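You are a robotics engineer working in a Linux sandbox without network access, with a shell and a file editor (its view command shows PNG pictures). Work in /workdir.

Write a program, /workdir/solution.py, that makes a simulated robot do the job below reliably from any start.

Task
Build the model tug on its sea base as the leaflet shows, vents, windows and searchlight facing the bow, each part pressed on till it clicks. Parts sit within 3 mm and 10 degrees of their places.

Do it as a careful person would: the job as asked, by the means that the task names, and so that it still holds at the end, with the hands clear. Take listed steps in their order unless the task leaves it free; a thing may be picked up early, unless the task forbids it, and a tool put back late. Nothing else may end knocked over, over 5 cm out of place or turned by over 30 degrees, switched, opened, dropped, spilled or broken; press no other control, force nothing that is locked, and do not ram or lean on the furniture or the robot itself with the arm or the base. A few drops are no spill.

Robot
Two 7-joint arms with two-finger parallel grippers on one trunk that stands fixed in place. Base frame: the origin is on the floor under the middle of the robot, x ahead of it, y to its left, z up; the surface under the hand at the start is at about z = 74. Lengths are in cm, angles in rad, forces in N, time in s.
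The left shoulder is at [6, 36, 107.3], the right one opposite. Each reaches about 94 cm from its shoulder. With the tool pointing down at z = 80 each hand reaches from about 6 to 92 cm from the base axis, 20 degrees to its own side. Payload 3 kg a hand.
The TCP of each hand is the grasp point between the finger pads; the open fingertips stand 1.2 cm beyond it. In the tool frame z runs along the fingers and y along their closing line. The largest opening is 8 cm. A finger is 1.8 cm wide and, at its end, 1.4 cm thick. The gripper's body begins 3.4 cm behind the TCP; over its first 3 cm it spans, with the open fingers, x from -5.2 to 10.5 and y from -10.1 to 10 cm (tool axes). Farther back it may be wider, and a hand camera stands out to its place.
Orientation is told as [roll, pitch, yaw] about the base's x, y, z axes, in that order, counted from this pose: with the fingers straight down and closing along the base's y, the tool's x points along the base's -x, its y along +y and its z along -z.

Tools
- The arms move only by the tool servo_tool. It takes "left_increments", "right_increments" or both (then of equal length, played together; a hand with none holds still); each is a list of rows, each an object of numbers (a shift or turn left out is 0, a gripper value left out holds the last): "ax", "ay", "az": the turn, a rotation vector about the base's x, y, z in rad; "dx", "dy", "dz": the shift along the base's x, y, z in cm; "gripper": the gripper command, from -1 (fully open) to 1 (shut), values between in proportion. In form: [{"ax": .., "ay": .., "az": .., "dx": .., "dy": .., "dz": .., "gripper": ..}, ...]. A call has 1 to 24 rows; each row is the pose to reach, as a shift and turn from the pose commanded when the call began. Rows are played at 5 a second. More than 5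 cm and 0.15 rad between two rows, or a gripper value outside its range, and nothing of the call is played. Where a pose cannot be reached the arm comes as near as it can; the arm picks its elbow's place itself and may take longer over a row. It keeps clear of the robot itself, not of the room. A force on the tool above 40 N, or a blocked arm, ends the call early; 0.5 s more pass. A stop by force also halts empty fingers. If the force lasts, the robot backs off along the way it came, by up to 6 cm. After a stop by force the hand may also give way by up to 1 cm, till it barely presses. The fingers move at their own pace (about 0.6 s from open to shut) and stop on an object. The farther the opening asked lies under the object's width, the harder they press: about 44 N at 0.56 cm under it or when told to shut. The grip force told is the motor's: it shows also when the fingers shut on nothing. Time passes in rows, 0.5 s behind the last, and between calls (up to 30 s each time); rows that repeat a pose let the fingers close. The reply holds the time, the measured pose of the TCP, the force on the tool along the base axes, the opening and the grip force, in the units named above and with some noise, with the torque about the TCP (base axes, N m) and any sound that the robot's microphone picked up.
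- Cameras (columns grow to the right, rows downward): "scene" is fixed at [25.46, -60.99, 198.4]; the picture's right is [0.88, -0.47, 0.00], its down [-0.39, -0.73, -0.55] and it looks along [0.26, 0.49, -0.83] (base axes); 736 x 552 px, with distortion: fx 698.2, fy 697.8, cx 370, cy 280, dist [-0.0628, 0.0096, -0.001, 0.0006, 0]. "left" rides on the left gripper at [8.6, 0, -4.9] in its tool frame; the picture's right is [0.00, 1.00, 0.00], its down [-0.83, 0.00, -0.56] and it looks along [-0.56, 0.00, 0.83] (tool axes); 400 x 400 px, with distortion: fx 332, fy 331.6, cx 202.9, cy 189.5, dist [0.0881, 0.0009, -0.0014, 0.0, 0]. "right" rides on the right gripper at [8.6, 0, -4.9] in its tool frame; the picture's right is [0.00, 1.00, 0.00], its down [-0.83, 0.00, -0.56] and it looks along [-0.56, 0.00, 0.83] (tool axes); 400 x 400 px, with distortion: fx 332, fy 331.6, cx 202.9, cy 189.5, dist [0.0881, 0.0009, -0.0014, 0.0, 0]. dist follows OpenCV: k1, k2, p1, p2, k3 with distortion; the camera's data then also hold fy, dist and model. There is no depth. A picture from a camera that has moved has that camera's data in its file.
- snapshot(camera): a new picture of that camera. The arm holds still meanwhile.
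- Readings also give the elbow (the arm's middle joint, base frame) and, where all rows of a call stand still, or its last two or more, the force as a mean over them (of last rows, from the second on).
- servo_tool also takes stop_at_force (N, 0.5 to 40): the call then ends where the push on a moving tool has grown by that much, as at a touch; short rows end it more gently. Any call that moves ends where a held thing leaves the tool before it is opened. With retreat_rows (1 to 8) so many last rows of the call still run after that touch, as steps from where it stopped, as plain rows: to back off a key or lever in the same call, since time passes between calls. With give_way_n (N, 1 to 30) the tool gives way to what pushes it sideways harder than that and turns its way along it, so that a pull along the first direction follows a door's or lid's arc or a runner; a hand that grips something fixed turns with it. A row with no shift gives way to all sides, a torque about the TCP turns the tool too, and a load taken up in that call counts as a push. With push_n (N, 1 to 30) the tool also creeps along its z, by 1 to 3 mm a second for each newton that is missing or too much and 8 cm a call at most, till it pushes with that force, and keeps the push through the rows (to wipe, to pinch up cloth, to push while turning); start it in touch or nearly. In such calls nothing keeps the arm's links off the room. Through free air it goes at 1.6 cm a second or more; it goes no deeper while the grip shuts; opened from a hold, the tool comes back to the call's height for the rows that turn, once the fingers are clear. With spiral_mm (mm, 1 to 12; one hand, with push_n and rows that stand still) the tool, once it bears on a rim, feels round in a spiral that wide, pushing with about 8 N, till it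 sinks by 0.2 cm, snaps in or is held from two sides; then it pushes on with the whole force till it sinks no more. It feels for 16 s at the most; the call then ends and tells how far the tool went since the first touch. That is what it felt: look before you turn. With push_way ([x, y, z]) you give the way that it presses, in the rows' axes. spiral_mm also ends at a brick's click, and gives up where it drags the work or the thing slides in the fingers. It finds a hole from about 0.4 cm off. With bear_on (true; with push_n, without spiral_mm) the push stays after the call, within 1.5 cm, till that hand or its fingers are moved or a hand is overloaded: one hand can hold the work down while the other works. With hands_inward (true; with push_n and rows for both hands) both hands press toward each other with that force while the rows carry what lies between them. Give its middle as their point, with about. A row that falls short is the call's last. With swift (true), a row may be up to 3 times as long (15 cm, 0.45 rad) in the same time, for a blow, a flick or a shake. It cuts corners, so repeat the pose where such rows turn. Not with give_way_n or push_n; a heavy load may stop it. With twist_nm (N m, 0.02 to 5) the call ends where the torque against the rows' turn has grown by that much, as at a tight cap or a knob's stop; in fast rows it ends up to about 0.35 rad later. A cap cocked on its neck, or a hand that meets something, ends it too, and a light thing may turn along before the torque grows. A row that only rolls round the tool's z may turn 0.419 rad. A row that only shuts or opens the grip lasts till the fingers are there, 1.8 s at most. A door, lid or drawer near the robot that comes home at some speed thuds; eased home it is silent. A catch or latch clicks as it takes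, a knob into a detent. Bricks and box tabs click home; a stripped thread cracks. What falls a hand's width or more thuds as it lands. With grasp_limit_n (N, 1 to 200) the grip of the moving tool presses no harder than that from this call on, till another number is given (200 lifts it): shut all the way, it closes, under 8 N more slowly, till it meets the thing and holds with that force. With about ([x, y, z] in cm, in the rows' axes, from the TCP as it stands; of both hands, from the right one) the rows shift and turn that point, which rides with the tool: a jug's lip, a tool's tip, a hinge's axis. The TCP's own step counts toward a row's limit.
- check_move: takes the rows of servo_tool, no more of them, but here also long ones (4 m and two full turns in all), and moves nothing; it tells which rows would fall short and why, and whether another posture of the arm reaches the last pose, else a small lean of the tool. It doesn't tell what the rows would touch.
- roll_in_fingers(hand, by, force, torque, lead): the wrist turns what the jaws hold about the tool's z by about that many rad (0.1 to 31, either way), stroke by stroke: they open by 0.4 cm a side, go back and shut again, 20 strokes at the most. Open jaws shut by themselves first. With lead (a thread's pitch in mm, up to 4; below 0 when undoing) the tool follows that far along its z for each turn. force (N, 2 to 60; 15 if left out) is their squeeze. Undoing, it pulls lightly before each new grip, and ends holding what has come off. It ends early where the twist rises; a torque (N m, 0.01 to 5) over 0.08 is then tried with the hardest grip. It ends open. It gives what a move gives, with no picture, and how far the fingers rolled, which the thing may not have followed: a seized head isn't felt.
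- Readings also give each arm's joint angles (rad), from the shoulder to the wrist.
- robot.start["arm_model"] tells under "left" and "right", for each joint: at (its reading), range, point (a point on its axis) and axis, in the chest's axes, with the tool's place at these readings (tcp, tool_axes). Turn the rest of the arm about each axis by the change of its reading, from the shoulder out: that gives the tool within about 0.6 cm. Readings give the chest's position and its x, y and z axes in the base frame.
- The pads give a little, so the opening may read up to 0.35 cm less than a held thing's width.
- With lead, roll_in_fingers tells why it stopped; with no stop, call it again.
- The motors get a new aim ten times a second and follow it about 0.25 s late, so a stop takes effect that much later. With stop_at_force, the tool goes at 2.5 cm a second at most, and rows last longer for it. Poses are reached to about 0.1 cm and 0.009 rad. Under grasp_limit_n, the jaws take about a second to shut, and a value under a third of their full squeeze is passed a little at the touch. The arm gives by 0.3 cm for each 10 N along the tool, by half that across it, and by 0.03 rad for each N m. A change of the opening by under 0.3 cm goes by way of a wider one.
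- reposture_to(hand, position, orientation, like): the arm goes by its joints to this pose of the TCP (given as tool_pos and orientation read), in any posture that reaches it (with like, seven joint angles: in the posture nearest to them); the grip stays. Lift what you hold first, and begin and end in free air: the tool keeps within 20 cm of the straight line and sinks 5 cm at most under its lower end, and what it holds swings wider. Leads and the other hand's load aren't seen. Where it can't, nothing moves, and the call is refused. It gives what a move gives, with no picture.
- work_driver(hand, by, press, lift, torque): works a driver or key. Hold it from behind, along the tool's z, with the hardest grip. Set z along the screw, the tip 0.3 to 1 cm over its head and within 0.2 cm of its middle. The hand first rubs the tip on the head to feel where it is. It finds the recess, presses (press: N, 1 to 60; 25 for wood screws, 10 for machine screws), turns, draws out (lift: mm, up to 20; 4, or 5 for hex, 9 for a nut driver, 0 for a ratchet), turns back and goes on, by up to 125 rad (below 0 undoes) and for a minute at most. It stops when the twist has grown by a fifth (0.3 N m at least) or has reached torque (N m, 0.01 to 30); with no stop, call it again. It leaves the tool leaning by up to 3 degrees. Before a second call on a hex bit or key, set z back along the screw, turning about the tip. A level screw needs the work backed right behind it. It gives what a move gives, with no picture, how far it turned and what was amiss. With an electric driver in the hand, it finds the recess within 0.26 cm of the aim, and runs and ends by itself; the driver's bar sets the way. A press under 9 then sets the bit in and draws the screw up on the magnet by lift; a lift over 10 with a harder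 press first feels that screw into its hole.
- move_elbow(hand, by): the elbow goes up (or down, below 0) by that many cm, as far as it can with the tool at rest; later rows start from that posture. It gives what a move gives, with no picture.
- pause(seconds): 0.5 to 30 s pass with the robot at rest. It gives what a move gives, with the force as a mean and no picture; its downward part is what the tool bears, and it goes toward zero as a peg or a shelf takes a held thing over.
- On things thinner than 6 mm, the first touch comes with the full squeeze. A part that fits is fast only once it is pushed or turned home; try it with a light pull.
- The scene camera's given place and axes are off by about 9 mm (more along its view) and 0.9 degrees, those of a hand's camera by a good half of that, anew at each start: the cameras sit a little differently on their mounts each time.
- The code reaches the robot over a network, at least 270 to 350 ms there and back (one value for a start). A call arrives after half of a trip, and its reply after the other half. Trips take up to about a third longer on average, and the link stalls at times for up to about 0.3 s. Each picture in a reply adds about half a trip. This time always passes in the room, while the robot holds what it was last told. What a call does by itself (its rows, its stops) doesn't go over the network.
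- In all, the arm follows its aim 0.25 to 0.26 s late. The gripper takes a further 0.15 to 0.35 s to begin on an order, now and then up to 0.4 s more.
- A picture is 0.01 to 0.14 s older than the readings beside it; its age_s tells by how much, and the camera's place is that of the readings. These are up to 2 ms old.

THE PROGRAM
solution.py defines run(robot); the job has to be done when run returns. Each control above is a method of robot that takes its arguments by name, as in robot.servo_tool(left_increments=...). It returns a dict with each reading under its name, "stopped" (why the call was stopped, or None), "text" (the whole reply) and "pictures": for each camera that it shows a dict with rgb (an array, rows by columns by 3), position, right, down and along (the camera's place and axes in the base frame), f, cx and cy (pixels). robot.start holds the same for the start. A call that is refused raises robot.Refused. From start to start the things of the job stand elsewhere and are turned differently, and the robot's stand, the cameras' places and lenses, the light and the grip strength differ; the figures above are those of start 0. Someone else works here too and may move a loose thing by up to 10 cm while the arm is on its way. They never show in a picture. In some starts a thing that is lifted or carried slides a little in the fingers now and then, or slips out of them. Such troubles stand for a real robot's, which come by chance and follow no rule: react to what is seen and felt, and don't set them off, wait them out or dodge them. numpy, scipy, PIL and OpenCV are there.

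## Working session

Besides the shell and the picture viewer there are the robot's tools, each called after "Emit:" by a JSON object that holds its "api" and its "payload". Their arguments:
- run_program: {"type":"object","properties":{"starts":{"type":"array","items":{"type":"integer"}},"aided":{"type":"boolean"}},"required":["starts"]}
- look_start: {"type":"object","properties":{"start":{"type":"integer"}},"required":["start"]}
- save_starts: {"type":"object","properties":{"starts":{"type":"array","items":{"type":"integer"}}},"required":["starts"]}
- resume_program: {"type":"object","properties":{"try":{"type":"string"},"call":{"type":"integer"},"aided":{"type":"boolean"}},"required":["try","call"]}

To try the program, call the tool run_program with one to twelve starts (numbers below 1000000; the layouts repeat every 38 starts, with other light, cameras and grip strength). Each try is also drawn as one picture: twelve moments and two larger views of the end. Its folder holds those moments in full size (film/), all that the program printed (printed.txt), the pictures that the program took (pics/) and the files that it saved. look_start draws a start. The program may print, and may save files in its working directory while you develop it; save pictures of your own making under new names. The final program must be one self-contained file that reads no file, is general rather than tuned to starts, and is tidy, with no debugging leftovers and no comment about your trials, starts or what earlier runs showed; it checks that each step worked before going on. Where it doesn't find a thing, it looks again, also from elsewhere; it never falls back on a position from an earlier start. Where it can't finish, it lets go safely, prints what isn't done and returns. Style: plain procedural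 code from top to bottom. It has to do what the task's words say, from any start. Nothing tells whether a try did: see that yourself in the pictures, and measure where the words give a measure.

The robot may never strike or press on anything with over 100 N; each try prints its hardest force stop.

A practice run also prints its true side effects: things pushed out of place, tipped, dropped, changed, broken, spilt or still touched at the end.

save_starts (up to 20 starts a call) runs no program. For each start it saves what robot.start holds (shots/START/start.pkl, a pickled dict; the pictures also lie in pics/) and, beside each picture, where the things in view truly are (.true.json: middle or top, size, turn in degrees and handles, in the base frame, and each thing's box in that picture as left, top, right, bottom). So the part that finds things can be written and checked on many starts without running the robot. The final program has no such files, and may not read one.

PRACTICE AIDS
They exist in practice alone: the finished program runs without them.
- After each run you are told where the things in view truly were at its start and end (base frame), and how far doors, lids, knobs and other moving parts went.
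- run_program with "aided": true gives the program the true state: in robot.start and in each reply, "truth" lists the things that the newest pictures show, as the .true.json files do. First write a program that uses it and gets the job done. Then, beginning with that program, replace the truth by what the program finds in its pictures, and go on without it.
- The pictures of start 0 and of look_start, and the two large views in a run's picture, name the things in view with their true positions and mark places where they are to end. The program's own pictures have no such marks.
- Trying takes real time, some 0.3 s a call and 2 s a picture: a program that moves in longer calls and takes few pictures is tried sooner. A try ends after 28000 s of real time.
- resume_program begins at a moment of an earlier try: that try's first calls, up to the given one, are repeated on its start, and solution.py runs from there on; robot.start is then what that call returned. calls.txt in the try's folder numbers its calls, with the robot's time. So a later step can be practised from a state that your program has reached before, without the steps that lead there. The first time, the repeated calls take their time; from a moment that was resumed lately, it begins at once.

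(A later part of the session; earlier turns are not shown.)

```bash
cd /workdir && cat src/b_parts.py src/e_fit.py; cat dev/tail.py
```

```text
# ---------------------------------------------------------------- the kit
# A part's origin is the middle of its underside and its x points to the bow. Colours are multiples of the table's.

WHITE, GREY, BLACK = (2.0, 1.9, 1.7), (1.6, 1.52, 1.38), (0.35, 0.35, 0.35)
BRASS, WOOD, DARK_WOOD = (1.8, 1.48, 0.82), (1.1, 0.72, 0.5), (0.45, 0.37, 0.33)
RED, YELLOW, GREEN = (1.6, 0.55, 0.48), (2.0, 1.52, 0.5), (0.42, 0.72, 0.5)
PINE, GLASS, SEA = (1.3, 0.92, 0.6), (1.5, 1.65, 1.65), (0.7, 1.15, 1.25)
UNKNOWN = (np.nan, np.nan, np.nan)

SEA_OUTLINE = [(-15.86, 3.7), (-15.42, 5.15), (-14.3, 6.19), (-12.94, 6.65), (11.08, 6.65), (12.73, 6.36),
               (14.63, 5.09), (15.61, 3.26), (15.84, 1.67)]
HULL_OUTLINE = [(-12.95, 0), (-12.5, 0.8), (-11.7, 1.45), (-10, 2.1), (-8, 2.5), (-5, 2.72), (0, 2.78), (3, 2.7),
                (5.5, 2.5), (8, 2.03), (10.5, 1.17), (12.95, 0)]
BOAT_OUTLINE = [(-1.73, 0), (-1.2, 0.47), (-0.6, 0.75), (0, 0.8), (0.6, 0.75), (1.2, 0.47), (1.73, 0)]

SOLIDS = {
    "base": [(loft(SEA_OUTLINE, [(0, 1.038, 1.086), (1.73, 1.038, 1.086)]), DARK_WOOD),
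             (loft(SEA_OUTLINE, [(1.73, 1, 1), (2.4, 1, 1)]), SEA),
             (block(-3.5, 3.5, -7.3, -7, 0.34, 1.5), BRASS),
             (peg(-5, 1.2, 2.4, 4.0, 1.38, 0.9), GREY), (peg(5.5, 1.2, 2.4, 1.16, 1.38, 0.9), GREY),
             (peg(9.2, -4.3, 2.4, 0.78, 0.78, 0.7), GREY)],
    "hull": [(loft(HULL_OUTLINE, [(0, 0.95, 0.92), (0.74, 0.962, 0.94)]), (0.75, 0.32, 0.28)),
             (loft(HULL_OUTLINE, [(0.74, 0.962, 0.94), (2.5, 0.992, 0.987)]), GREEN),
             (loft(HULL_OUTLINE, [(2.5, 0.992, 0.987), (2.9, 0.998, 0.997)]), GREY),
             (loft(HULL_OUTLINE, [(2.9, 0.998, 0.997), (3.0, 1, 1)]), GREEN),
             (loft(HULL_OUTLINE, [(2.9, 0.97, 0.9), (3.01, 0.97, 0.9)]), (1.15, 0.95, 0.72)),
             (peg(-9.8, 0, 3, 0.84, 1.26, 0.5), GREY), (peg(-3.5, 0, 3, 2.85, 1.25, 0.7), GREY),
             (peg(4.2, 0, 3, 1.03, 1.25, 0.7), GREY), (peg(9.1, 0, 3, 0.62, 0.62, 0.9), GREY)],
    "deckhouse": [(block(-6.85, 6.85, -1.77, 1.77, 0, 2.2), WHITE), (block(4, 5, -1.79, 1.79, 0.12, 1.86), WOOD),
                  *[(lathe([(-1.79, 0.33), (1.79, 0.33)], 1, (x, 0, 1.25), 10), BLACK) for x in (-5.2, -3, -0.8, 1.4)],
                  (peg(-5.1, 0, 2.2, 1.18, 0.43, 0.55), GREY), (peg(1, 0, 2.2, 0.89, 0.89, 0.87), GREY),
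                  *[(peg(-2.2, y, 2.2, 0.39, 0.39, 0.68), GREY) for y in (-1.05, 1.05)],
                  (peg(4.7, 0, 2.2, 1.37, 0.98, 0.57), GREY)],
    "vent": [(lathe([(0, 0.69), (0.18, 0.69)]), WHITE), (lathe([(0.18, 0.56), (3.09, 0.56)]), WHITE),
             (lathe([(-0.66, 0.19), (-0.4, 0.55), (0, 0.71), (0.66, 0.75)], 0, (0, 0, 3.09)), WHITE),
             (lathe([(0.56, 0.63), (0.68, 0.63)], 0, (0, 0, 3.09)), RED)],
    "lifeboat": [(loft(BOAT_OUTLINE, [(0, 0.82, 0.86), (1.29, 1, 1)]), (1.9, 1.0, 0.5)),
                 *[(block(x - 0.07, x + 0.07, -0.75, 0.75, 1.25, 1.33), WHITE) for x in (-0.6, 0.6)]],
    "smokestack": [(lathe([(0, 1.24), (0.3, 1.24)]), YELLOW), (lathe([(0.3, 1.1), (4.6, 1.1)]), YELLOW),
                   (lathe([(3.58, 1.12), (4.09, 1.12)]), RED), (lathe([(4.6, 1.13), (5.83, 1.13)]), BLACK)],
    "wheelhouse": [(block(-1.57, 1.57, -1.67, 1.67, 0, 2.6), WOOD),
                   (block(0.1, 1.3, -1.69, 1.69, 1.29, 2.3), GLASS),
                   *[(block(1.4, 1.59, y - 0.4, y + 0.4, 1.29, 2.3), GLASS) for y in (-1.05, 0, 1.05)],
                   (peg(0, 0, 2.6, 1.18, 0.77, 0.52), GREY)],
    "roof": [(block(-1.9, 1.9, -1.96, 1.96, 0, 0.92), (1.18, 1.18, 1.14)),
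             (lathe([(0.92, 0.15), (1.76, 0.15)], 2, (0.8, 0, 0), 8), BRASS),
             (lathe([(0.31, 0.49), (1.28, 0.49)], 0, (0, 0, 1.76)), BRASS),
             (lathe([(1.28, 0.38), (1.33, 0.38)], 0, (0, 0, 1.76)), WHITE)],
    "mast": [(block(-0.73, 0.73, -0.73, 0.73, 0, 1.73), PINE), (lathe([(1.73, 0.36), (9.19, 0.23)], sides=12), PINE),
             (lathe([(9.19, 0.29), (9.7, 0.29)], sides=12), BRASS),
             (lathe([(-1.71, 0.155), (1.71, 0.155)], 1, (0, 0, 7.38), 8), PINE)],
    "winch": [(block(-0.99, 0.99, -1.28, 1.28, 0, 0.74), BLACK),
              *[(block(-0.78, 0.78, y * 1.07, y * 1.29, 0.74, 2.05), BLACK) for y in (-1, 1)],
              (lathe([(-1.07, 0.59), (1.07, 0.59)], 1, (0, 0, 1.42)), BRASS)],
    "buoy": [(lathe([(0, 1.15), (1.2, 1.15)]), RED), (lathe([(1.2, 0.8), (3.19, 0.27)]), RED),
             (lathe([(3.19, 0.39), (3.77, 0.39)], sides=12), WHITE)],
    "leaflet": [(block(0, 21, -21.8, 21.8, 0, 4), (0.7, 0.5, 0.36)),
                (np.array([(x, y, z) for x, z in ((0.5, 4.4), (0.6, 4), (19.7, 4), (19.7, 30.6)) for y in (-21, 21)]),
                 GREY)],
}
MODELS = {kind: make_model(solids) for kind, solids in SOLIDS.items()}

# The leaflet's steps: the part's name, its kind and its seat in the sea base's frame.
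STEPS = [("hull", "hull", (0, 1.2, 2.4)),
         ("deckhouse", "deckhouse", (0, 1.2, 5.4)),
         ("port vent", "vent", (-2.2, 2.25, 7.6)),
         ("starboard vent", "vent", (-2.2, 0.15, 7.6)),
         ("lifeboat", "lifeboat", (-5.1, 1.2, 7.6)),
         ("smokestack", "smokestack", (1, 1.2, 7.6)),
         ("wheelhouse", "wheelhouse", (5, 1.2, 7.6)),
         ("roof", "roof", (5, 1.2, 10.2)),
         ("mast", "mast", (9.1, 1.2, 5.4)),
         ("winch", "winch", (-9.8, 1.2, 5.4)),
         ("buoy", "buoy", (9.2, -4.3, 2.4))]
# How many turns of a part fit its peg alike. The round ones have a square socket underneath.
SYMMETRY = {"lifeboat": 2, "mast": 2, "winch": 2, "smokestack": 4, "buoy": 4}
ROUND = ("smokestack", "buoy")
LONG = ("hull", "deckhouse")
SLENDER = ("vent", "smokestack", "mast")  # these line up with the pads, so the closing line has to be level
# The quarter turns after which a part looks nearly the same.
LOOKALIKES = {"hull": (0, 2), "deckhouse": (0, 2), "vent": (0, 1, 2, 3), "wheelhouse": (0, 1, 2, 3),
              "roof": (0, 1, 2, 3), "mast": (0, 1), "winch": (0, 1)}
# Ways to hold a standing part: the fingers' closing line (degrees from the bow), the TCP's x and z, the part's width
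# there, and how much less the grip is liked.
ALL_ROUND = range(0, 180, 15)
GRIPS = {"hull": [(90, 0, 2.3, 5.6, 0), (90, 2.5, 2.3, 5.5, 1), (90, -3, 2.3, 5.5, 1)],
         "deckhouse": [(90, x, 1.6, 3.55, 0.4 * abs(x)) for x in (0, -2, 2, -4, 4)],
         "vent": [(angle, 0, 2.05, 1.12, 0.6 * abs(np.sin(np.radians(2 * angle)))) for angle in ALL_ROUND],
         "lifeboat": [(90, 0, 1.45, 1.55, 0), (0, 0, 1.45, 3.4, 2)],
         "smokestack": [(angle, 0, 5.1, 2.25, 0) for angle in ALL_ROUND],
         "wheelhouse": [(90, 0, 2.0, 3.35, 0), (0, 0, 2.0, 3.15, 1)],
         "roof": [(90, 0, 1.35, 3.92, 0), (0, 0, 1.35, 3.8, 1)],
         "mast": [(0, 0, 7.4, 0.5, 0), *[(angle, 0, 9.0, 0.5, 2) for angle in range(0, 180, 30)]],
         "winch": [(90, 0, 1.6, 2.57, 0), (0, 0, 1.5, 1.9, 1.5)],
         "buoy": [(angle, 0, 1.35, 2.3, 0) for angle in ALL_ROUND]}
# Where fingertips can press on a seated part: x, z and the fingers' opening.
TOUCHES = {"hull": [(0.8, 3, 0), (-12.1, 3, 0), (-5.6, 3, 4.1)],
           "deckhouse": [(-0.7, 2.2, 0), (-5.1, 2.2, 2.2), (-5.8, 2.2, 2.2)],
           "vent": [(0.1, 3.8, 0), (-0.3, 3.8, 0)], "lifeboat": [(0, 1.33, 0)], "smokestack": [(0, 5.83, 0)],
           "wheelhouse": [(0, 3.12, 0)], "roof": [(0, 0.92, 1.8)], "mast": [(0, 9.7, 0)], "winch": [(0, 2.05, 0)],
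           "buoy": [(0, 3.77, 0)]}
# With its roof on, the wheelhouse is pinched from both sides instead.
PINCH = [(0, 0.5, 5.0)]
# Where a part that has fallen over is held (x and z), and how tall the peg under each part is.
LYING_GRIPS = {"hull": (0, 1.5), "deckhouse": (-0.6, 1.1), "vent": (0, 3.1), "lifeboat": (0, 0.7),
               "smokestack": (0, 4.3), "wheelhouse": (0, 1.8), "roof": (0, 0.5), "mast": (0, 4.6),
               "winch": (0, 1.3), "buoy": (0, 0.8)}
PEG_HEIGHTS = {"hull": 0.9, "deckhouse": 0.7, "vent": 0.68, "lifeboat": 0.55, "smokestack": 0.87, "wheelhouse": 0.57,
               "roof": 0.52, "mast": 0.9, "winch": 0.5, "buoy": 0.7}
# Small joints click under a light push; a harder one levers the joints below them open.
PUSH = {"hull": 10, "deckhouse": 6, "roof": 2}
LIGHT_PUSH = 3
CARRIERS = ("hull", "deckhouse", "wheelhouse")


def stances_of(kind):
    """The poses in which a part can rest on a table, the standing one first."""
    model, count = MODELS[kind], 24 if kind in ROUND else SYMMETRY.get(kind, 1)
    if "stances" not in model:
        model["stances"] = [np.eye(4)]
        for rotation in Rotation.random(200, random_state=0).as_matrix():
            rotation = tipped_to_rest(model, rotation)
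            ups = np.array([turn(UP * 2 * np.pi * k / count) @ rotation[2] for k in range(count)])
            if max((ups @ stance[2, :3]).max() for stance in model["stances"]) < np.cos(0.5):
                model["stances"].append(set_down(model, rotation))
    return model["stances"]


# ---------------------------------------------------------------- fitting shapes to pictures
# A scene is a list of (model, pose) that stand on the table.

def fingers_in(view):
    """The camera's own fingers as a scene, a little larger than they are."""
    solids = [(block(*(box + [[-0.1], [0.1]]).T.ravel()), UNKNOWN) for box in hand_boxes(view["width"])[:6]]
    if "fingers" not in view:
        view["fingers"] = [(make_model(solids), view["tool"])]
    return view["fingers"]


def render(scene, origin, rays):
    """The depth and the colour that each ray meets."""
    nearest, colours = np.full(len(rays), np.inf), np.ones((len(rays), 3))
    for model, pose in scene:
        depth, face = cast(model, pose, origin, rays)
        hit = depth < nearest
        nearest[hit] = depth[hit]
        colours[hit] = lit(model["colours"][face[hit]], model["planes"][face[hit], :3] @ pose[2, :3])
    return nearest, colours


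def lit(colours, upward):
    """Colours as they show on faces that look up by so much: the light comes from above and leaves a sheen."""
    return colours * (0.5 + 0.45 * upward.clip(-0.6, 1))[..., None] + 0.3 * upward.clip(0, 1)[..., None] ** 3


def visible_edges(model, pose, view, others, spacing=4):
    """Points on the model's edges that show in a view: in its frame, their pixels, normals and colour steps."""
    origin = camera_of(view)[:3, 3]
    eye, edges, planes = carry(inverse(pose), origin), model["edges"], model["planes"]
    facing = (planes[:, :3] @ eye + planes[:, 3] > 0)[edges[:, 2:]]
    sharp = (planes[edges[:, 2], :3] * planes[edges[:, 3], :3]).sum(1) < 0.8
    edges = edges[facing.any(1) & (sharp | ~facing.all(1))]
    a, b = model["corners"][edges[:, 0]], model["corners"][edges[:, 1]]
    lengths = view["lens"][0, 0] * np.linalg.norm(unit(b - eye) - unit(a - eye), axis=1) + 1e-9
    ends = np.cumsum(lengths)
    spacing = np.clip(ends[-1] / 150, 1.5, spacing)
    places = np.arange(spacing / 2, ends[-1], spacing)
    k = np.searchsorted(ends, places)
    local = b[k] + (a[k] - b[k]) * ((ends[k] - places) / lengths[k])[:, None]
    pixels = project(view, carry(pose, local))
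    along = unit(project(view, carry(pose, local + 0.01 * unit(b[k] - a[k]))) - pixels)
    shown = inside(view, pixels, 4)
    local, pixels, normals = local[shown], pixels[shown], along[shown, ::-1] * (-1, 1)
    if len(local) == 0:
        return local, pixels, normals, local
    ways = carry(pose, local) - origin
    rays = np.vstack([unit(ways), rays_through(view, pixels + normals), rays_through(view, pixels - normals)])
    depth, colours = render([(model, pose), *others, *fingers_in(view)], origin, rays)
    steps = np.subtract(*colours.reshape(3, -1, 3)[1:])
    shown = (depth[:len(ways)] > np.linalg.norm(ways, axis=1) - 0.05) & (np.linalg.norm(steps, axis=1) > 0.25)
    return local[shown], pixels[shown], normals[shown], unit(steps[shown])


def find_edges(view, pixels, normals, steps, reach):
    """How far along its normal each pixel's colour step truly lies, and how clear it is (0 to 1)."""
    offsets = np.arange(-reach - 1, reach + 1.01, 0.5)
    image, profile = view["rgb"].astype(np.float32), 0
    for aside in (-1, 0, 1):
        spots = (pixels + aside * normals[:, ::-1] * (1, -1))[:, None] + offsets[:, None] * normals[:, None]
        profile = profile + cv2.remap(image, spots.astype(np.float32), None, cv2.INTER_CUBIC,
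                                      borderMode=cv2.BORDER_REPLICATE) / 3
    slope = ((profile[:, 2:] - profile[:, :-2]) * steps[:, None]).sum(2)
    if view.get("either_way"):
        slope = np.abs(slope)
    before, here, after, offsets = slope[:, :-2], slope[:, 1:-1], slope[:, 2:], offsets[2:-2]
    scores = np.where((here >= after) & (here > before), here * np.exp(-0.8 * (offsets / reach) ** 2), 0)
    best = np.arange(len(scores)), scores.argmax(1)
    bend = np.minimum(before - 2 * here + after, -1e-6)[best]
    clear = np.clip(scores[best] / 12, 0, 1) * (scores[best] > 3)
    return offsets[best[1]] + np.clip(0.25 * (before - after)[best] / bend, -0.5, 0.5), clear


def nudge(values):
    return pose_of(values[:3], turn(values[3:]))


# How far a pose may be off, along and about three axes.
ON_TABLE = (3, 3, 1e-4, 1e-5, 1e-5, 0.5)
ANYHOW = (1, 1, 0.4, 0.15, 0.15, 0.3)
# How far (pixels) edges are sought in each round of a fit, for things that look large and small.
WIDE, NARROW = (20, 12, 8, 4, 2), (8, 4, 2)


def fit_pose(model, pose, views, others=(), reaches=(6, 3, 2), doubt=ON_TABLE, axes=np.eye(3), trimmed=()):
    """Moves a pose till the model's edges lie on those in the views, and with it the trimmed hands' cameras.
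    doubt tells how far it may be off along and about the axes. Gives the pose and the share of edges that fit."""
    pivot = pose_of(carry(pose, model["middle"]), axes)
    scale = np.r_[doubt, [1, 1, 1, 0.015, 0.015, 0.015] * len(trimmed)]
    trims, values = dict(rig["trim"]), np.zeros(len(scale))

    def apply(values):
        changes = (values * scale).reshape(-1, 6)
        rig["trim"].update({hand: trims[hand] @ nudge(change) for hand, change in zip(trimmed, changes[1:])})
        return pivot @ nudge(changes[0]) @ inverse(pivot) @ pose

    def misses(values, found):
        moved = apply(values)
        return np.concatenate([((project(view, carry(moved, local)) - goal) * normals).sum(1)
                               for view, local, goal, normals, _ in found])

    for reach in reaches:
        found = []
        for view in views:
            local, pixels, normals, steps = visible_edges(model, apply(values), view, others)
            if len(local):
                offsets, clear = find_edges(view, pixels, normals, steps, reach)
                found.append((view, local, pixels + offsets[:, None] * normals, normals, clear))
        if not found:
            return pose, 0.0
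        clear, miss = np.concatenate([entry[4] for entry in found]), misses(values, found)
        slopes = np.array([(misses(values + step, found) - miss) / 1e-3 for step in 1e-3 * np.eye(len(scale))]).T
        step, left = np.zeros(len(scale)), miss
        for softness in (reach / 2, reach / 3, reach / 4, reach / 4):
            weighted = slopes.T * (0.2 * clear / (1 + (left / softness) ** 2))
            step = -np.linalg.solve(weighted @ slopes + np.eye(len(scale)), weighted @ miss + values)
            left = miss + slopes @ step
        values = values + step
    return apply(values), float(np.mean((np.abs(left) < 1.3) & (clear > 0)))


# ================================================================ development only
import pickle as _pk, time as _time, traceback as _tb, sys as _sys
np.set_printoptions(precision=2, suppress=True, linewidth=200)
_LOG, _TXT, _DEPTH, _TRUTH, _N = [], [], [0], {}, [0]
_KIND = {'model sea base': 'base', 'model hull': 'hull', 'deckhouse': 'deckhouse', 'wheelhouse': 'wheelhouse', 'wheelhouse roof': 'roof', 'cowl vent': 'vent', 'model smokestack': 'smokestack', 'lifeboat': 'lifeboat', 'model winch': 'winch', 'model mast': 'mast', 'model buoy': 'buoy'}
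def _say(*a): _TXT.append(f"{_N[0]:3d} {_T[0]:5.0f} " + " " * _DEPTH[0] + " ".join(str(x) for x in a))
_T = [0.0]
def _p(pose): return "None" if pose is None else f"{pose[:3, 3]} y{np.degrees(yaw_of(pose)):.1f} t{np.degrees(tilt_of(pose)):.1f}"
def _tool(h, pose): c = coordinates(h, pose); return f"{c[:3]} y{np.degrees(c[3]):.0f} l{np.degrees(c[4:6]).round(0)}"
def _true(kind, pose):
    ts = [t for t in _TRUTH.get("now") or [] if _KIND.get(t["name"]) == kind]
    if not ts or pose is None: return ""
    m = carry(pose, MODELS[kind]["middle"]); t = min(ts, key=lambda t: np.linalg.norm(m - t["centre"])); n = SYMMETRY.get(kind, 1)
    return f"| err {m - t['centre']} y{np.degrees(wrap(n * (yaw_of(pose) - np.radians(t['yaw']))) / n):.1f} tilt {t['tilt']}"
class _Robot:
    def __init__(s, r): s.r = r; s.start = r.start; s.Refused = r.Refused
    def __getattr__(s, name):
        def call(**kw):
            _N[0] += 1
            if _T[0] > _LIMIT: raise TimeoutError("dev limit")
            out = getattr(s.r, name)(**kw)
            _T[0] = out.get("time_s", _T[0])
            if name == "snapshot":
                _TRUTH["now"] = out.get("truth")
                if "heard" in out["text"]: _say("  > snapshot", out["text"][:200])
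            if name != "snapshot":
                extra = [l[:150] for l in out["text"].split("\n") if not l.startswith(("left", "right", "time", "chest", "stops so"))]
                h = "left" if "left_increments" in kw or kw.get("hand") == "left" else "right"
                opts = {k: v for k, v in kw.items() if "increments" not in k and k not in ("push_way", "give_way_n", "like", "position", "orientation")}
                extra = [l for l in extra if not l.startswith("hardest")]
                if extra or out.get("stopped"):
                    _say("  >", name[:5], h[0], opts, out.get(h + "_tool_pos"), "F", out.get(h + "_wrist_force"), "w", out.get(h + "_gripper_width"), out.get("stopped") or "", extra)
            return out
        return call
def _state():
    return dict(base=job.get("base"), leaflet=job.get("leaflet"), built=len(STEPS) - len(job["loose"]), parts=list(job["built"]),
                loose=[{k: v for k, v in p.items() if k != "views"} for p in job["loose"]])
_take = take_view
def take_view(hand):
    v = _take(hand); f = _sys._getframe(2); tag = []
    while f and len(tag) < 3:
        if f.f_code.co_name not in ("look", "wrapped", "look_from", "<listcomp>"): tag.append(f.f_code.co_name)
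        f = f.f_back
    _LOG.append(dict(v, tag=" ".join(tag[:1]), call=_N[0], truth=_TRUTH.get("now"), state=_state(), q=rig["reading"][hand + "_joint angles"])); v["n"] = len(_LOG) - 1
    return v
def _wrap(name, before=None, after=None):
    if name not in globals(): return
    fn = globals()[name]
    def wrapped(*a, **k):
        if before: _say(name, before(*a, **k))
        _DEPTH[0] += 1
        try: out = fn(*a, **k)
        finally: _DEPTH[0] -= 1
        if after:
            text = after(out, *a, **k)
            if text is not None: _say(name, "->", text)
        return out
    globals()[name] = wrapped
_SH = [0, 0]
_wrap("fit_pose", after=lambda o, *a, **k: _SH.__setitem__(0, round(o[1], 2)))
_wrap("settle", after=lambda o, *a, **k: _SH.__setitem__(1, round(o[0], 2)))
_wrap("search", after=lambda o, kind, *a, **k: f"{kind} " + " ".join(f"{c:.2f}{p[:3, 3].round(0)}t{np.degrees(tilt_of(p)):.0f}" for c, p in o[:3]))
_wrap("calibrate", after=lambda o, v: f"{_p(o)} {[(rig['trim'][h][:3, 3], turn_vector(rig['trim'][h]) * 100) for h in HANDS]}")
_wrap("find_leaflet", after=lambda o, *a: _p(o))
_wrap("fit_part", before=lambda kind, *a: f"=========== {kind}", after=lambda o, *a: o)
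_wrap("seek", before=lambda part: part["kind"], after=lambda o, part: f"{_p(part['pose'])} {_true(part['kind'], part['pose'])}")
_wrap("grasp", before=lambda part, o, *a: f"{_p(part['pose'])} {o['hand']} cost {o['cost']:.1f} w{o['width']:.2f} {_tool(o['hand'], part['pose'] @ o['grip'])}", after=lambda r, part, o, *a: None if r else f"False w{opening(o['hand'])}")
_wrap("plan_drag", after=lambda o, part, *a: o and f"{o[0]} {_tool(o[0], o[1])} way {o[2]}" or "None")
_wrap("calibrate_closely", after=lambda o, v: f"{_SH[0]} {_p(job['base'])} {_true('base', job['base'])} {[(rig['trim'][h][:3, 3], turn_vector(rig['trim'][h]) * 100) for h in HANDS]}")
_wrap("touch", after=lambda o, kind, *a: f"{kind} {o if o is None else round(o, 2)} open {open_joints()}")
_wrap("find_boat", after=lambda o, *a: f"{o} {_SH[0]} {_p(job['base'])}")
_wrap("line_up", after=lambda o, h, part: None if o and part["kind"] not in LONG else f"{o} share {_SH[0]}")
_wrap("plan_rest", after=lambda o, *a: _p(o))
_wrap("recheck", after=lambda o, part, v: f"{o} #{v['n']} share {_SH[0]} cert {_SH[1]} {_p(part['pose'])} {_true(part['kind'], part['pose'])}")
_wrap("fit_pose", after=lambda o, *a, **k: _SH.append(round(o[1], 2)))
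_wrap("refit_held", after=lambda o, part, v, d: f"#{v['n']} share {_SH[-3:] if d is SLIDING else _SH[0]} w{opening(v['hand'])} {part['held'][:3, 3]} {_true(part['kind'], v['tool'] @ part['held'])}")
_wrap("refit_boat", after=lambda o, vs, *a: f"{o} #{[v['n'] for v in vs]} share {_SH[0]} {_p(job['base'])} {_true('base', job['base'])}")
_wrap("socket_yaw", after=lambda o, part, v, pose: f"#{v['n']} {o if o is None else np.degrees(o).round(1)}")
_wrap("travel", after=lambda o, h, g, *a, **k: None if o else f"FAILED {h} {_tool(h, g)} at {_tool(h, tool_pose(h))}")
_wrap("move", after=lambda o, h, *g, **k: None if o else f"short {h} {_tool(h, g[-1])} at {_tool(h, tool_pose(h))} q {np.array(rig['reading'][h + '_joint angles'])}")
_wrap("press_on", before=lambda h, part, place: "to " + _tool(h, job["base"] @ place @ inverse(part["held"])), after=lambda o, *a: o)
_wrap("put_down", before=lambda h, part: part["kind"])
_wrap("best_release", after=lambda o, *a: f"cost {o[0]:.1f} lean {np.degrees(tilt_of(o[1][:3, :3] @ TOOL_DOWN)):.0f} fall {o[2]:.1f} lands {np.degrees(tilt_of(o[3])):.0f}" if _sys._getframe(2).f_code.co_name == "put_down" else None)
_wrap("push_down", after=lambda o, h, f: f"{f} z{tool_pose(h)[2, 3]:.2f} {tool_pose(h)[:2, 3]} F{rig['reading'][h + '_wrist_force']} open {open_joints()}")
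for _name in globals().get("_EXTRA", ()): _wrap(_name, after=lambda o, *a, **k: o)
# dev slips: the fingers are opened once, at a random row, while a part is carried
_lift, _SLIP = pick_up, {}
def pick_up(part, plan):
    rng = _SLIP.setdefault("rng", np.random.default_rng(int(rig["start"]["left_tool_pos"][0] * 100 + rig["start"]["right_tool_pos"][0] * 1e4) + _DROPS.get("seed", 0)))
    _SLIP["rows"] = None
    if not part.get("_tried") and rng.random() < _DROPS.get(part["kind"], _DROPS.get("p", 0)):
        _SLIP["rows"] = int(rng.integers(2, 75 if part["kind"] in ROUND else 30))
    part["_tried"] = True
    return _lift(part, plan)
_servo = servo
def servo(hand, rows, **options):
    part = load_of(hand) if "loose" in job else None
    if part and _SLIP.get("rows") is not None and not options.get("push_n") and len(rows) > 2:
        moving = len(rows) - 2
        if _SLIP["rows"] <= moving or "stop_at_force" in options:
            k = max(1, min(_SLIP["rows"], moving)); _SLIP["rows"] = None
            g = float(np.clip(1 - (part["width"] + 1.0) / 4, -1, 1))
            rows = [dict(r, gripper=g) if n >= k - 2 else r for n, r in enumerate(rows[:k + 1])]
            _servo(hand, rows + rows[-1:] * 2); out = dict(_servo(hand, [dict(gripper=1.0)] * 2), stopped="dev slip")
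            _say("DEV SLIP", part["kind"], _tool(hand, tool_pose(hand)), "on base", carry(inverse(job["base"]), tool_pose(hand)[:3, 3]), "w", opening(hand)); return out
        _SLIP["rows"] -= moving
    return _servo(hand, rows, **options)
if _DROPS.get("skip"):
    def build():
        skipped = []
        for _ in range(22):
            left = [s for s in steps_left() if s not in skipped]
            if not left: break
            _, kind, job["seat"] = left[0]; still_open = max(0, open_joints())
            if not fit_part(kind):
                print("FAILED", kind)
                if kind in CARRIERS: return
                skipped.append(left[0]); job["loose"].remove(max((p for p in job["loose"] if p["kind"] == kind), key=lambda p: p["last"] is not None)); continue
            close_joints(still_open)
        close_joints(0)
_run = run
def run(robot):
    try: _run(_Robot(robot))
    except Exception: _say(_tb.format_exc()); print("CRASH")
    finally:
        open("trace.txt", "w").write("\n".join(_TXT) + "\n")
        _pk.dump(dict(log=_LOG, start={k: v for k, v in robot.start.items()}, mount=rig["mount"], trim=rig["trim"], others=job.get("others"), bare=job.get("bare"), foreign=job.get("foreign")), open("log.pkl", "wb"))
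        print("heard", rig["heard"].count("snap"), "snap", rig["heard"].count("pop"), "pop")
```

```bash
cd /workdir && cat dev/t41.py dev/t37.py dev/ed.py dev/sum.sh dev/tr.sh dev/off.py dev/t33.py
```

```text
exec(open('/workdir/dev/off.py').read())
cases=pickle.load(open('dev/cases.pkl','rb'))
ids=eval(sys.argv[1]); verbose=len(sys.argv)>2; res=[]
for i in ids:
    c=cases[i]; t=c['truth']
    if t is None or t['centre'][2]<70: continue
    part,views,others=case(c); kind=c['kind']; model=MODELS[kind]; t0=time.time()
    close=c['tag']=='look_round' and c['dist']<21+1.2*model['radius']+4
    region=np.linalg.norm(GRID-t['centre'][:2]-(0.7,-0.6),axis=2)<5 if close else np.ones(GRID.shape[:2],bool)
    shown=sum(bool(sample(v,'bare',np.array(t['centre']))[1]) and np.linalg.norm(camera_of(v)[:3,3]-t['centre'])<55 for v in views)
    if shown<2: continue
    f=search_fallen(kind,views,others,region,job['foreign']&(GRID[...,0]>43),[])
    good=[np.linalg.norm(carry(p,model['middle'])-t['centre'])<0.4 and abs(np.degrees(tilt_of(p))-t['tilt'])<8 for _,p in f]
    res.append(f"{i}{kind[:2]}{'c' if close else ''} {f[0][0] if f else 0:.2f}")
    if verbose or not (f and good[0] and f[0][0]>SURE[kind]): print(i,kind,'close' if close else c['tag'],t['centre'],t['tilt'],'|',' '.join(P(kind,*e)+'*'*int(g) for e,g in zip(f[:2],good)),'rank',good.index(True) if True in good else None,f"{time.time()-t0:.0f}s",flush=True)
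print(len(res),'cases')
# collects every search of some runs into dev/cases.pkl: (run, kind, view numbers, truth)
exec(open('/workdir/dev/off.py').read())
import re
cases=[]
for path in sorted(p for r in sys.argv[1:] for p in glob.glob(f'runs/{r}_start*/log.pkl')):
    log,T=load(path); prev=None; seek_no=0
    for line in open(path.replace('log.pkl','trace.txt')):
        w=line.split()
        if len(w)>3 and w[2]=='seek' and w[3]!='->': prev=int(w[0]); seek_no+=1; k=0
        if len(w)>4 and w[2]=='search' and prev is not None:
            ns=[n for n,v in enumerate(log) if prev<v['call']<=int(w[0])]; prev=int(w[0])
            if not ns: continue
            ts=[t for n in ns for t in log[n]['truth'] or [] if KIND.get(t['name'])==w[4]]
            st=log[ns[0]]['state']; known=[carry(p['pose'],MODELS[w[4]]['middle']) for p in st['loose'] if p['kind']==w[4] and p['pose'] is not None]+[carry(st['base']@p,MODELS[w[4]]['middle']) for kk,p in st['parts'] if kk==w[4]]
            ts=[t for t in ts if all(np.linalg.norm(c-t['centre'])>1 for c in known)]
            d=np.mean([np.linalg.norm(camera_of(log[n])[:3,3]-ts[-1]['centre']) for n in ns]) if ts else 0
            cases.append(dict(path=path,kind=w[4],ns=ns,truth=ts[-1] if ts else None,tag=log[ns[0]]['tag'],seek=seek_no,k=k,old=' '.join(w[5:8]),dist=d)); k+=1
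pickle.dump(cases,open('dev/cases.pkl','wb')); print(len(cases),sum(c['truth'] is not None for c in cases))
def sub(name, old, new, count=1):
    path=f'/workdir/{name}' if '/' in name else f'/workdir/src/{name}.py'; s=open(path).read()
    assert s.count(old)==count, (name, s.count(old), old[:60])
    open(path,'w').write(s.replace(old,new))
#!/bin/bash
# sum.sh RUN: one line per part: time, grasps, pushes, touches, put-downs, seeks, pops
for d in runs/$1_start*; do echo "## $d $(tail -2 $d/printed.txt | tr '\n' ' ' | cut -c1-120)"; awk '
/=========== /{if(k)out(); k=$NF; t0=$2; g=p=to=pd=s=po=f=0} {t=$2>0?$2+0:t}
/ grasp \[/{g++} /push_down ->/{p++} /touch ->/{to++} / put_down /{pd++} / seek [a-z]/{s++} /heard:.*pop/{po++} /FAILED|short|above 40|blocked/{f++}
function out(){printf "%s %ds g%d p%d", substr(k,1,5), t-t0, g, p; if(to)printf " t%d",to; if(pd)printf " D%d",pd; if(s)printf " S%d",s; if(po)printf " POP%d",po; if(f)printf " F%d",f; printf " | "}
END{out(); print ""}' <(grep -v "^ *File\|^    [a-z]\|Error" $d/trace.txt); done
#!/bin/bash
# tr.sh RUN FROM_PATTERN COUNT : compact trace
awk -v p="$2" 'index($0,p){f=1} f' runs/$1/trace.txt | sed -e 's/  */ /g' -e "s/'push_n': //; s/ 0* *\]/]/g; s/\[ /[/g; s/the commanded pose is now the measured one//g; s/stopped in row [0-9]* ([a-z]* hand): //g; s/refit_//; s/ -> / /; s/ \[\]$//" | cut -c1-${4:-150} | head -${3:-30}
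import pickle,sys,glob,time,os
import numpy as np
np.set_printoptions(precision=3,suppress=True,linewidth=170)
sys.path.insert(0,'/workdir/dev')
from sheet import sheet
for f in sorted(glob.glob('/workdir/src/*.py')): exec(compile(open(f).read(),f,'exec'))
KIND={'model sea base':'base','model hull':'hull','deckhouse':'deckhouse','wheelhouse':'wheelhouse','wheelhouse roof':'roof','cowl vent':'vent','model smokestack':'smokestack','lifeboat':'lifeboat','model winch':'winch','model mast':'mast','model buoy':'buoy'}
def load(path):
    D=pickle.load(open(path,'rb'))
    rig.update(start=D['start'],mount=D['mount'],trim=D.get('trim') or {h:np.eye(4) for h in HANDS},reading=dict(D['start']),heard=[],table={},pose={})
    T={}
    for v in D['log']:
        for t in v.get('truth') or []:
            if t['name'] in KIND and not any(k==KIND[t['name']] and np.hypot(*(p[:2,3]-t['centre'][:2]))<1 for k,p in T.values()):
                T[len(T)]=(KIND[t['name']],upright(*t['centre'][:2],74,np.radians(t['yaw'])))
    return D['log'],list(T.values())
def flip(im): return np.ascontiguousarray(im[::-1,::-1])
def overlay(v,scene,w=None,at=None,sc=2,others=()):
    im=cv2.resize(np.clip(v['rgb']*1.2,0,255).astype(np.uint8),None,fx=sc,fy=sc,interpolation=cv2.INTER_CUBIC)
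    for m,p in scene:
        px=visible_edges(m,p,v,others,2)[1]
        for u in ((px+0.5)*sc-0.5).round().astype(int): im[u[1],u[0]]=(0,255,0)
    if w:
        c=(project(v,at)*sc).clip(w*sc,(400-w)*sc).astype(int); im=im[c[1]-w*sc:c[1]+w*sc,c[0]-w*sc:c[0]+w*sc]
    return flip(im)

def restore(path,n):
    """Sets job/rig to the state at view n of a log."""
    D=pickle.load(open(path,'rb')); st=D['log'][n]['state']
    job.update(base=st['base'],leaflet=st['leaflet'],loose=[dict(p,views=[],failed=p.get('failed',[])) for p in st['loose']],others=D['others'],bare=D['bare'],foreign=D.get('foreign'),tightest=4,hand=D['log'][n]['hand'],seat=STEPS[0][2])
    set_built(st.get('parts',[]))

_LOGS={}
def case(c):
    """Restores a collected search: (part, views, others)."""
    if c['path'] not in _LOGS: _LOGS.clear(); _LOGS[c['path']]=load(c['path'])[0]; [read_table(v) for v in _LOGS[c['path']][:12]]
    log=_LOGS[c['path']]; restore(c['path'],c['ns'][0])
    part=[p for p in job['loose'] if p['kind']==c['kind'] and p['pose'] is None][0]
    return part,[read_table(log[n]) for n in c['ns']],scene_without(part)
def P(kind,c,p): return f"{c:.2f}{carry(p,MODELS[kind]['middle']).round(1)}t{np.degrees(tilt_of(p)):.0f}".replace('  ',' ').replace('[ ','[')
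exec(open('/workdir/dev/off.py').read())
for path in [f'runs/{a}/log.pkl' for a in sys.argv[1:]]:
    log,T=load(path); n=[i for i,v in enumerate(log) if v['tag']=='calibrate_closely'][0]; restore(path,n)
    T=[(k,p) for k,p in T]
    views=[read_table(v) for v in log[:n] if not v.get('outer')]
    job['loose']=[loose_part(k) for _,k,_ in STEPS]; out=[]
    for part in sorted(job["loose"], key=lambda part: -MODELS[part["kind"]]["radius"]):
        k=part['kind']; f=search_standing(k,views,scene_without(part)); spot(part,views,f)
        e=min([np.linalg.norm((carry(f[0][1],MODELS[k]['middle'])[:2]-p[:2,3])) for kk,p in T if kk==k] or [9]) if f else 9
        out.append(f"{k[:3]} {f[0][0] if f else 0:.2f}"+(f" E{e:.1f}" if e>0.4 else ''))
    print(path[5:-8],' '.join(out))
```

```bash
cd /workdir; dev/tr.sh 037_start5 "DEV SLIP vent" 28 170
```

```text
154 424 DEV SLIP vent [53.05 5.43 85.9] y-40 l[0. -0.] on base [-2.15 2.07 11.9] w 0.0
154 424 move short right [53.05 5.58 85.71] y-40 l[-0. -0.] at [53.05 5.43 85.9] y-40 l[0. -0.] q [0.65 0.52 0.07 1.93 -0.06 0.7 1.45]
154 424 travel FAILED right [53.05 5.58 85.71] y-40 l[-0. -0.] at [53.05 5.43 85.9] y-40 l[0. -0.]
154 424 press_on False
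156 428 seek vent
173 477 search vent 0.55[57. -1. 77.]t90 0.48[57. -1. 77.]t91 0.44[58. -1. 77.]t91
181 522 search vent 0.68[85. -22. 74.]t0 0.68[83. -24. 74.]t0 0.47[57. -1. 77.]t90
181 522 seek [57.47 -1.19 77.08] y-141.7 t90.0 | err [-0. 0.06 -0.02] y8.3 tilt 91
181 522 plan_drag right [56.41 0.61 78.94] y90 l[0. 0.] way [-0. -7. 0.]
188 570 push_down 2 z79.20 [56.42 0.58] F[-0.2, 0.2, 1.1] open 0
190 577 seek vent
197 592 search vent 0.38[59. -1. 77.]t90 0.37[68. 22. 74.]t0 0.36[59. -1. 77.]t91
207 640 search vent 0.60[59. -1. 77.]t90 0.58[68. -10. 75.]t91 0.50[59. -1. 77.]t91
207 640 seek [59.31 -1.22 77.08] y-129.9 t90.0 | err [0.02 -0.01 -0.02] y-171.9 tilt 90
207 640 plan_drag right [57.89 0.33 78.94] y90 l[0. 0.] way [-0. -7. 0.]
214 692 push_down 2 z79.06 [57.78 0.36] F[0.9, 0.2, 3.1] open 0
215 694 > servo r {2, 'stop_at_force': 6} [57.78, 0.04, 79.07] F [0.4, -0.2, 1.0] w 0.01 the force on the tool changed by as much as was asked; the commanded pose now lie
216 696 seek vent
232 741 search vent 0.70[59. -1. 77.]t90 0.59[59. -1. 77.]t91 0.51[59. -1. 77.]t91
240 788 search vent 0.59[59. -1. 77.]t91 0.55[59. -1. 77.]t90 0.42[59. -1. 77.]t91
240 788 seek [59.13 -1.28 77.09] y42.6 t90.7 | err [0.04 0.04 -0.03] y0.6 tilt 90
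240 788 plan_drag right [57.71 0.26 79.19] y90 l[0. 0.] way [-0. -7. 0.]
249 847 push_down 2 z79.03 [57.71 0.18] F[0.3, 0.4, -0.5] open 0
250 849 > servo r {2, 'stop_at_force': 6} [57.75, -1.81, 78.94] F [0.0, -0.1, 0.1] w 0.01 the force on the tool changed by as much as was asked; the commanded pose now li
251 851 seek vent
268 898 search vent 0.53[72. 30. 74.]t0 0.49[59. -2. 77.]t90 0.41[58. -0. 77.]t90
275 943 search vent 0.42[89. -8. 75.]t90 0.35[88. -10. 75.]t90 0.33[87. -5. 75.]t90
285 975 search vent 0.41[59. -2. 77.]t90 0.39[59. -2. 77.]t89 0.38[67. -12. 75.]t97
```

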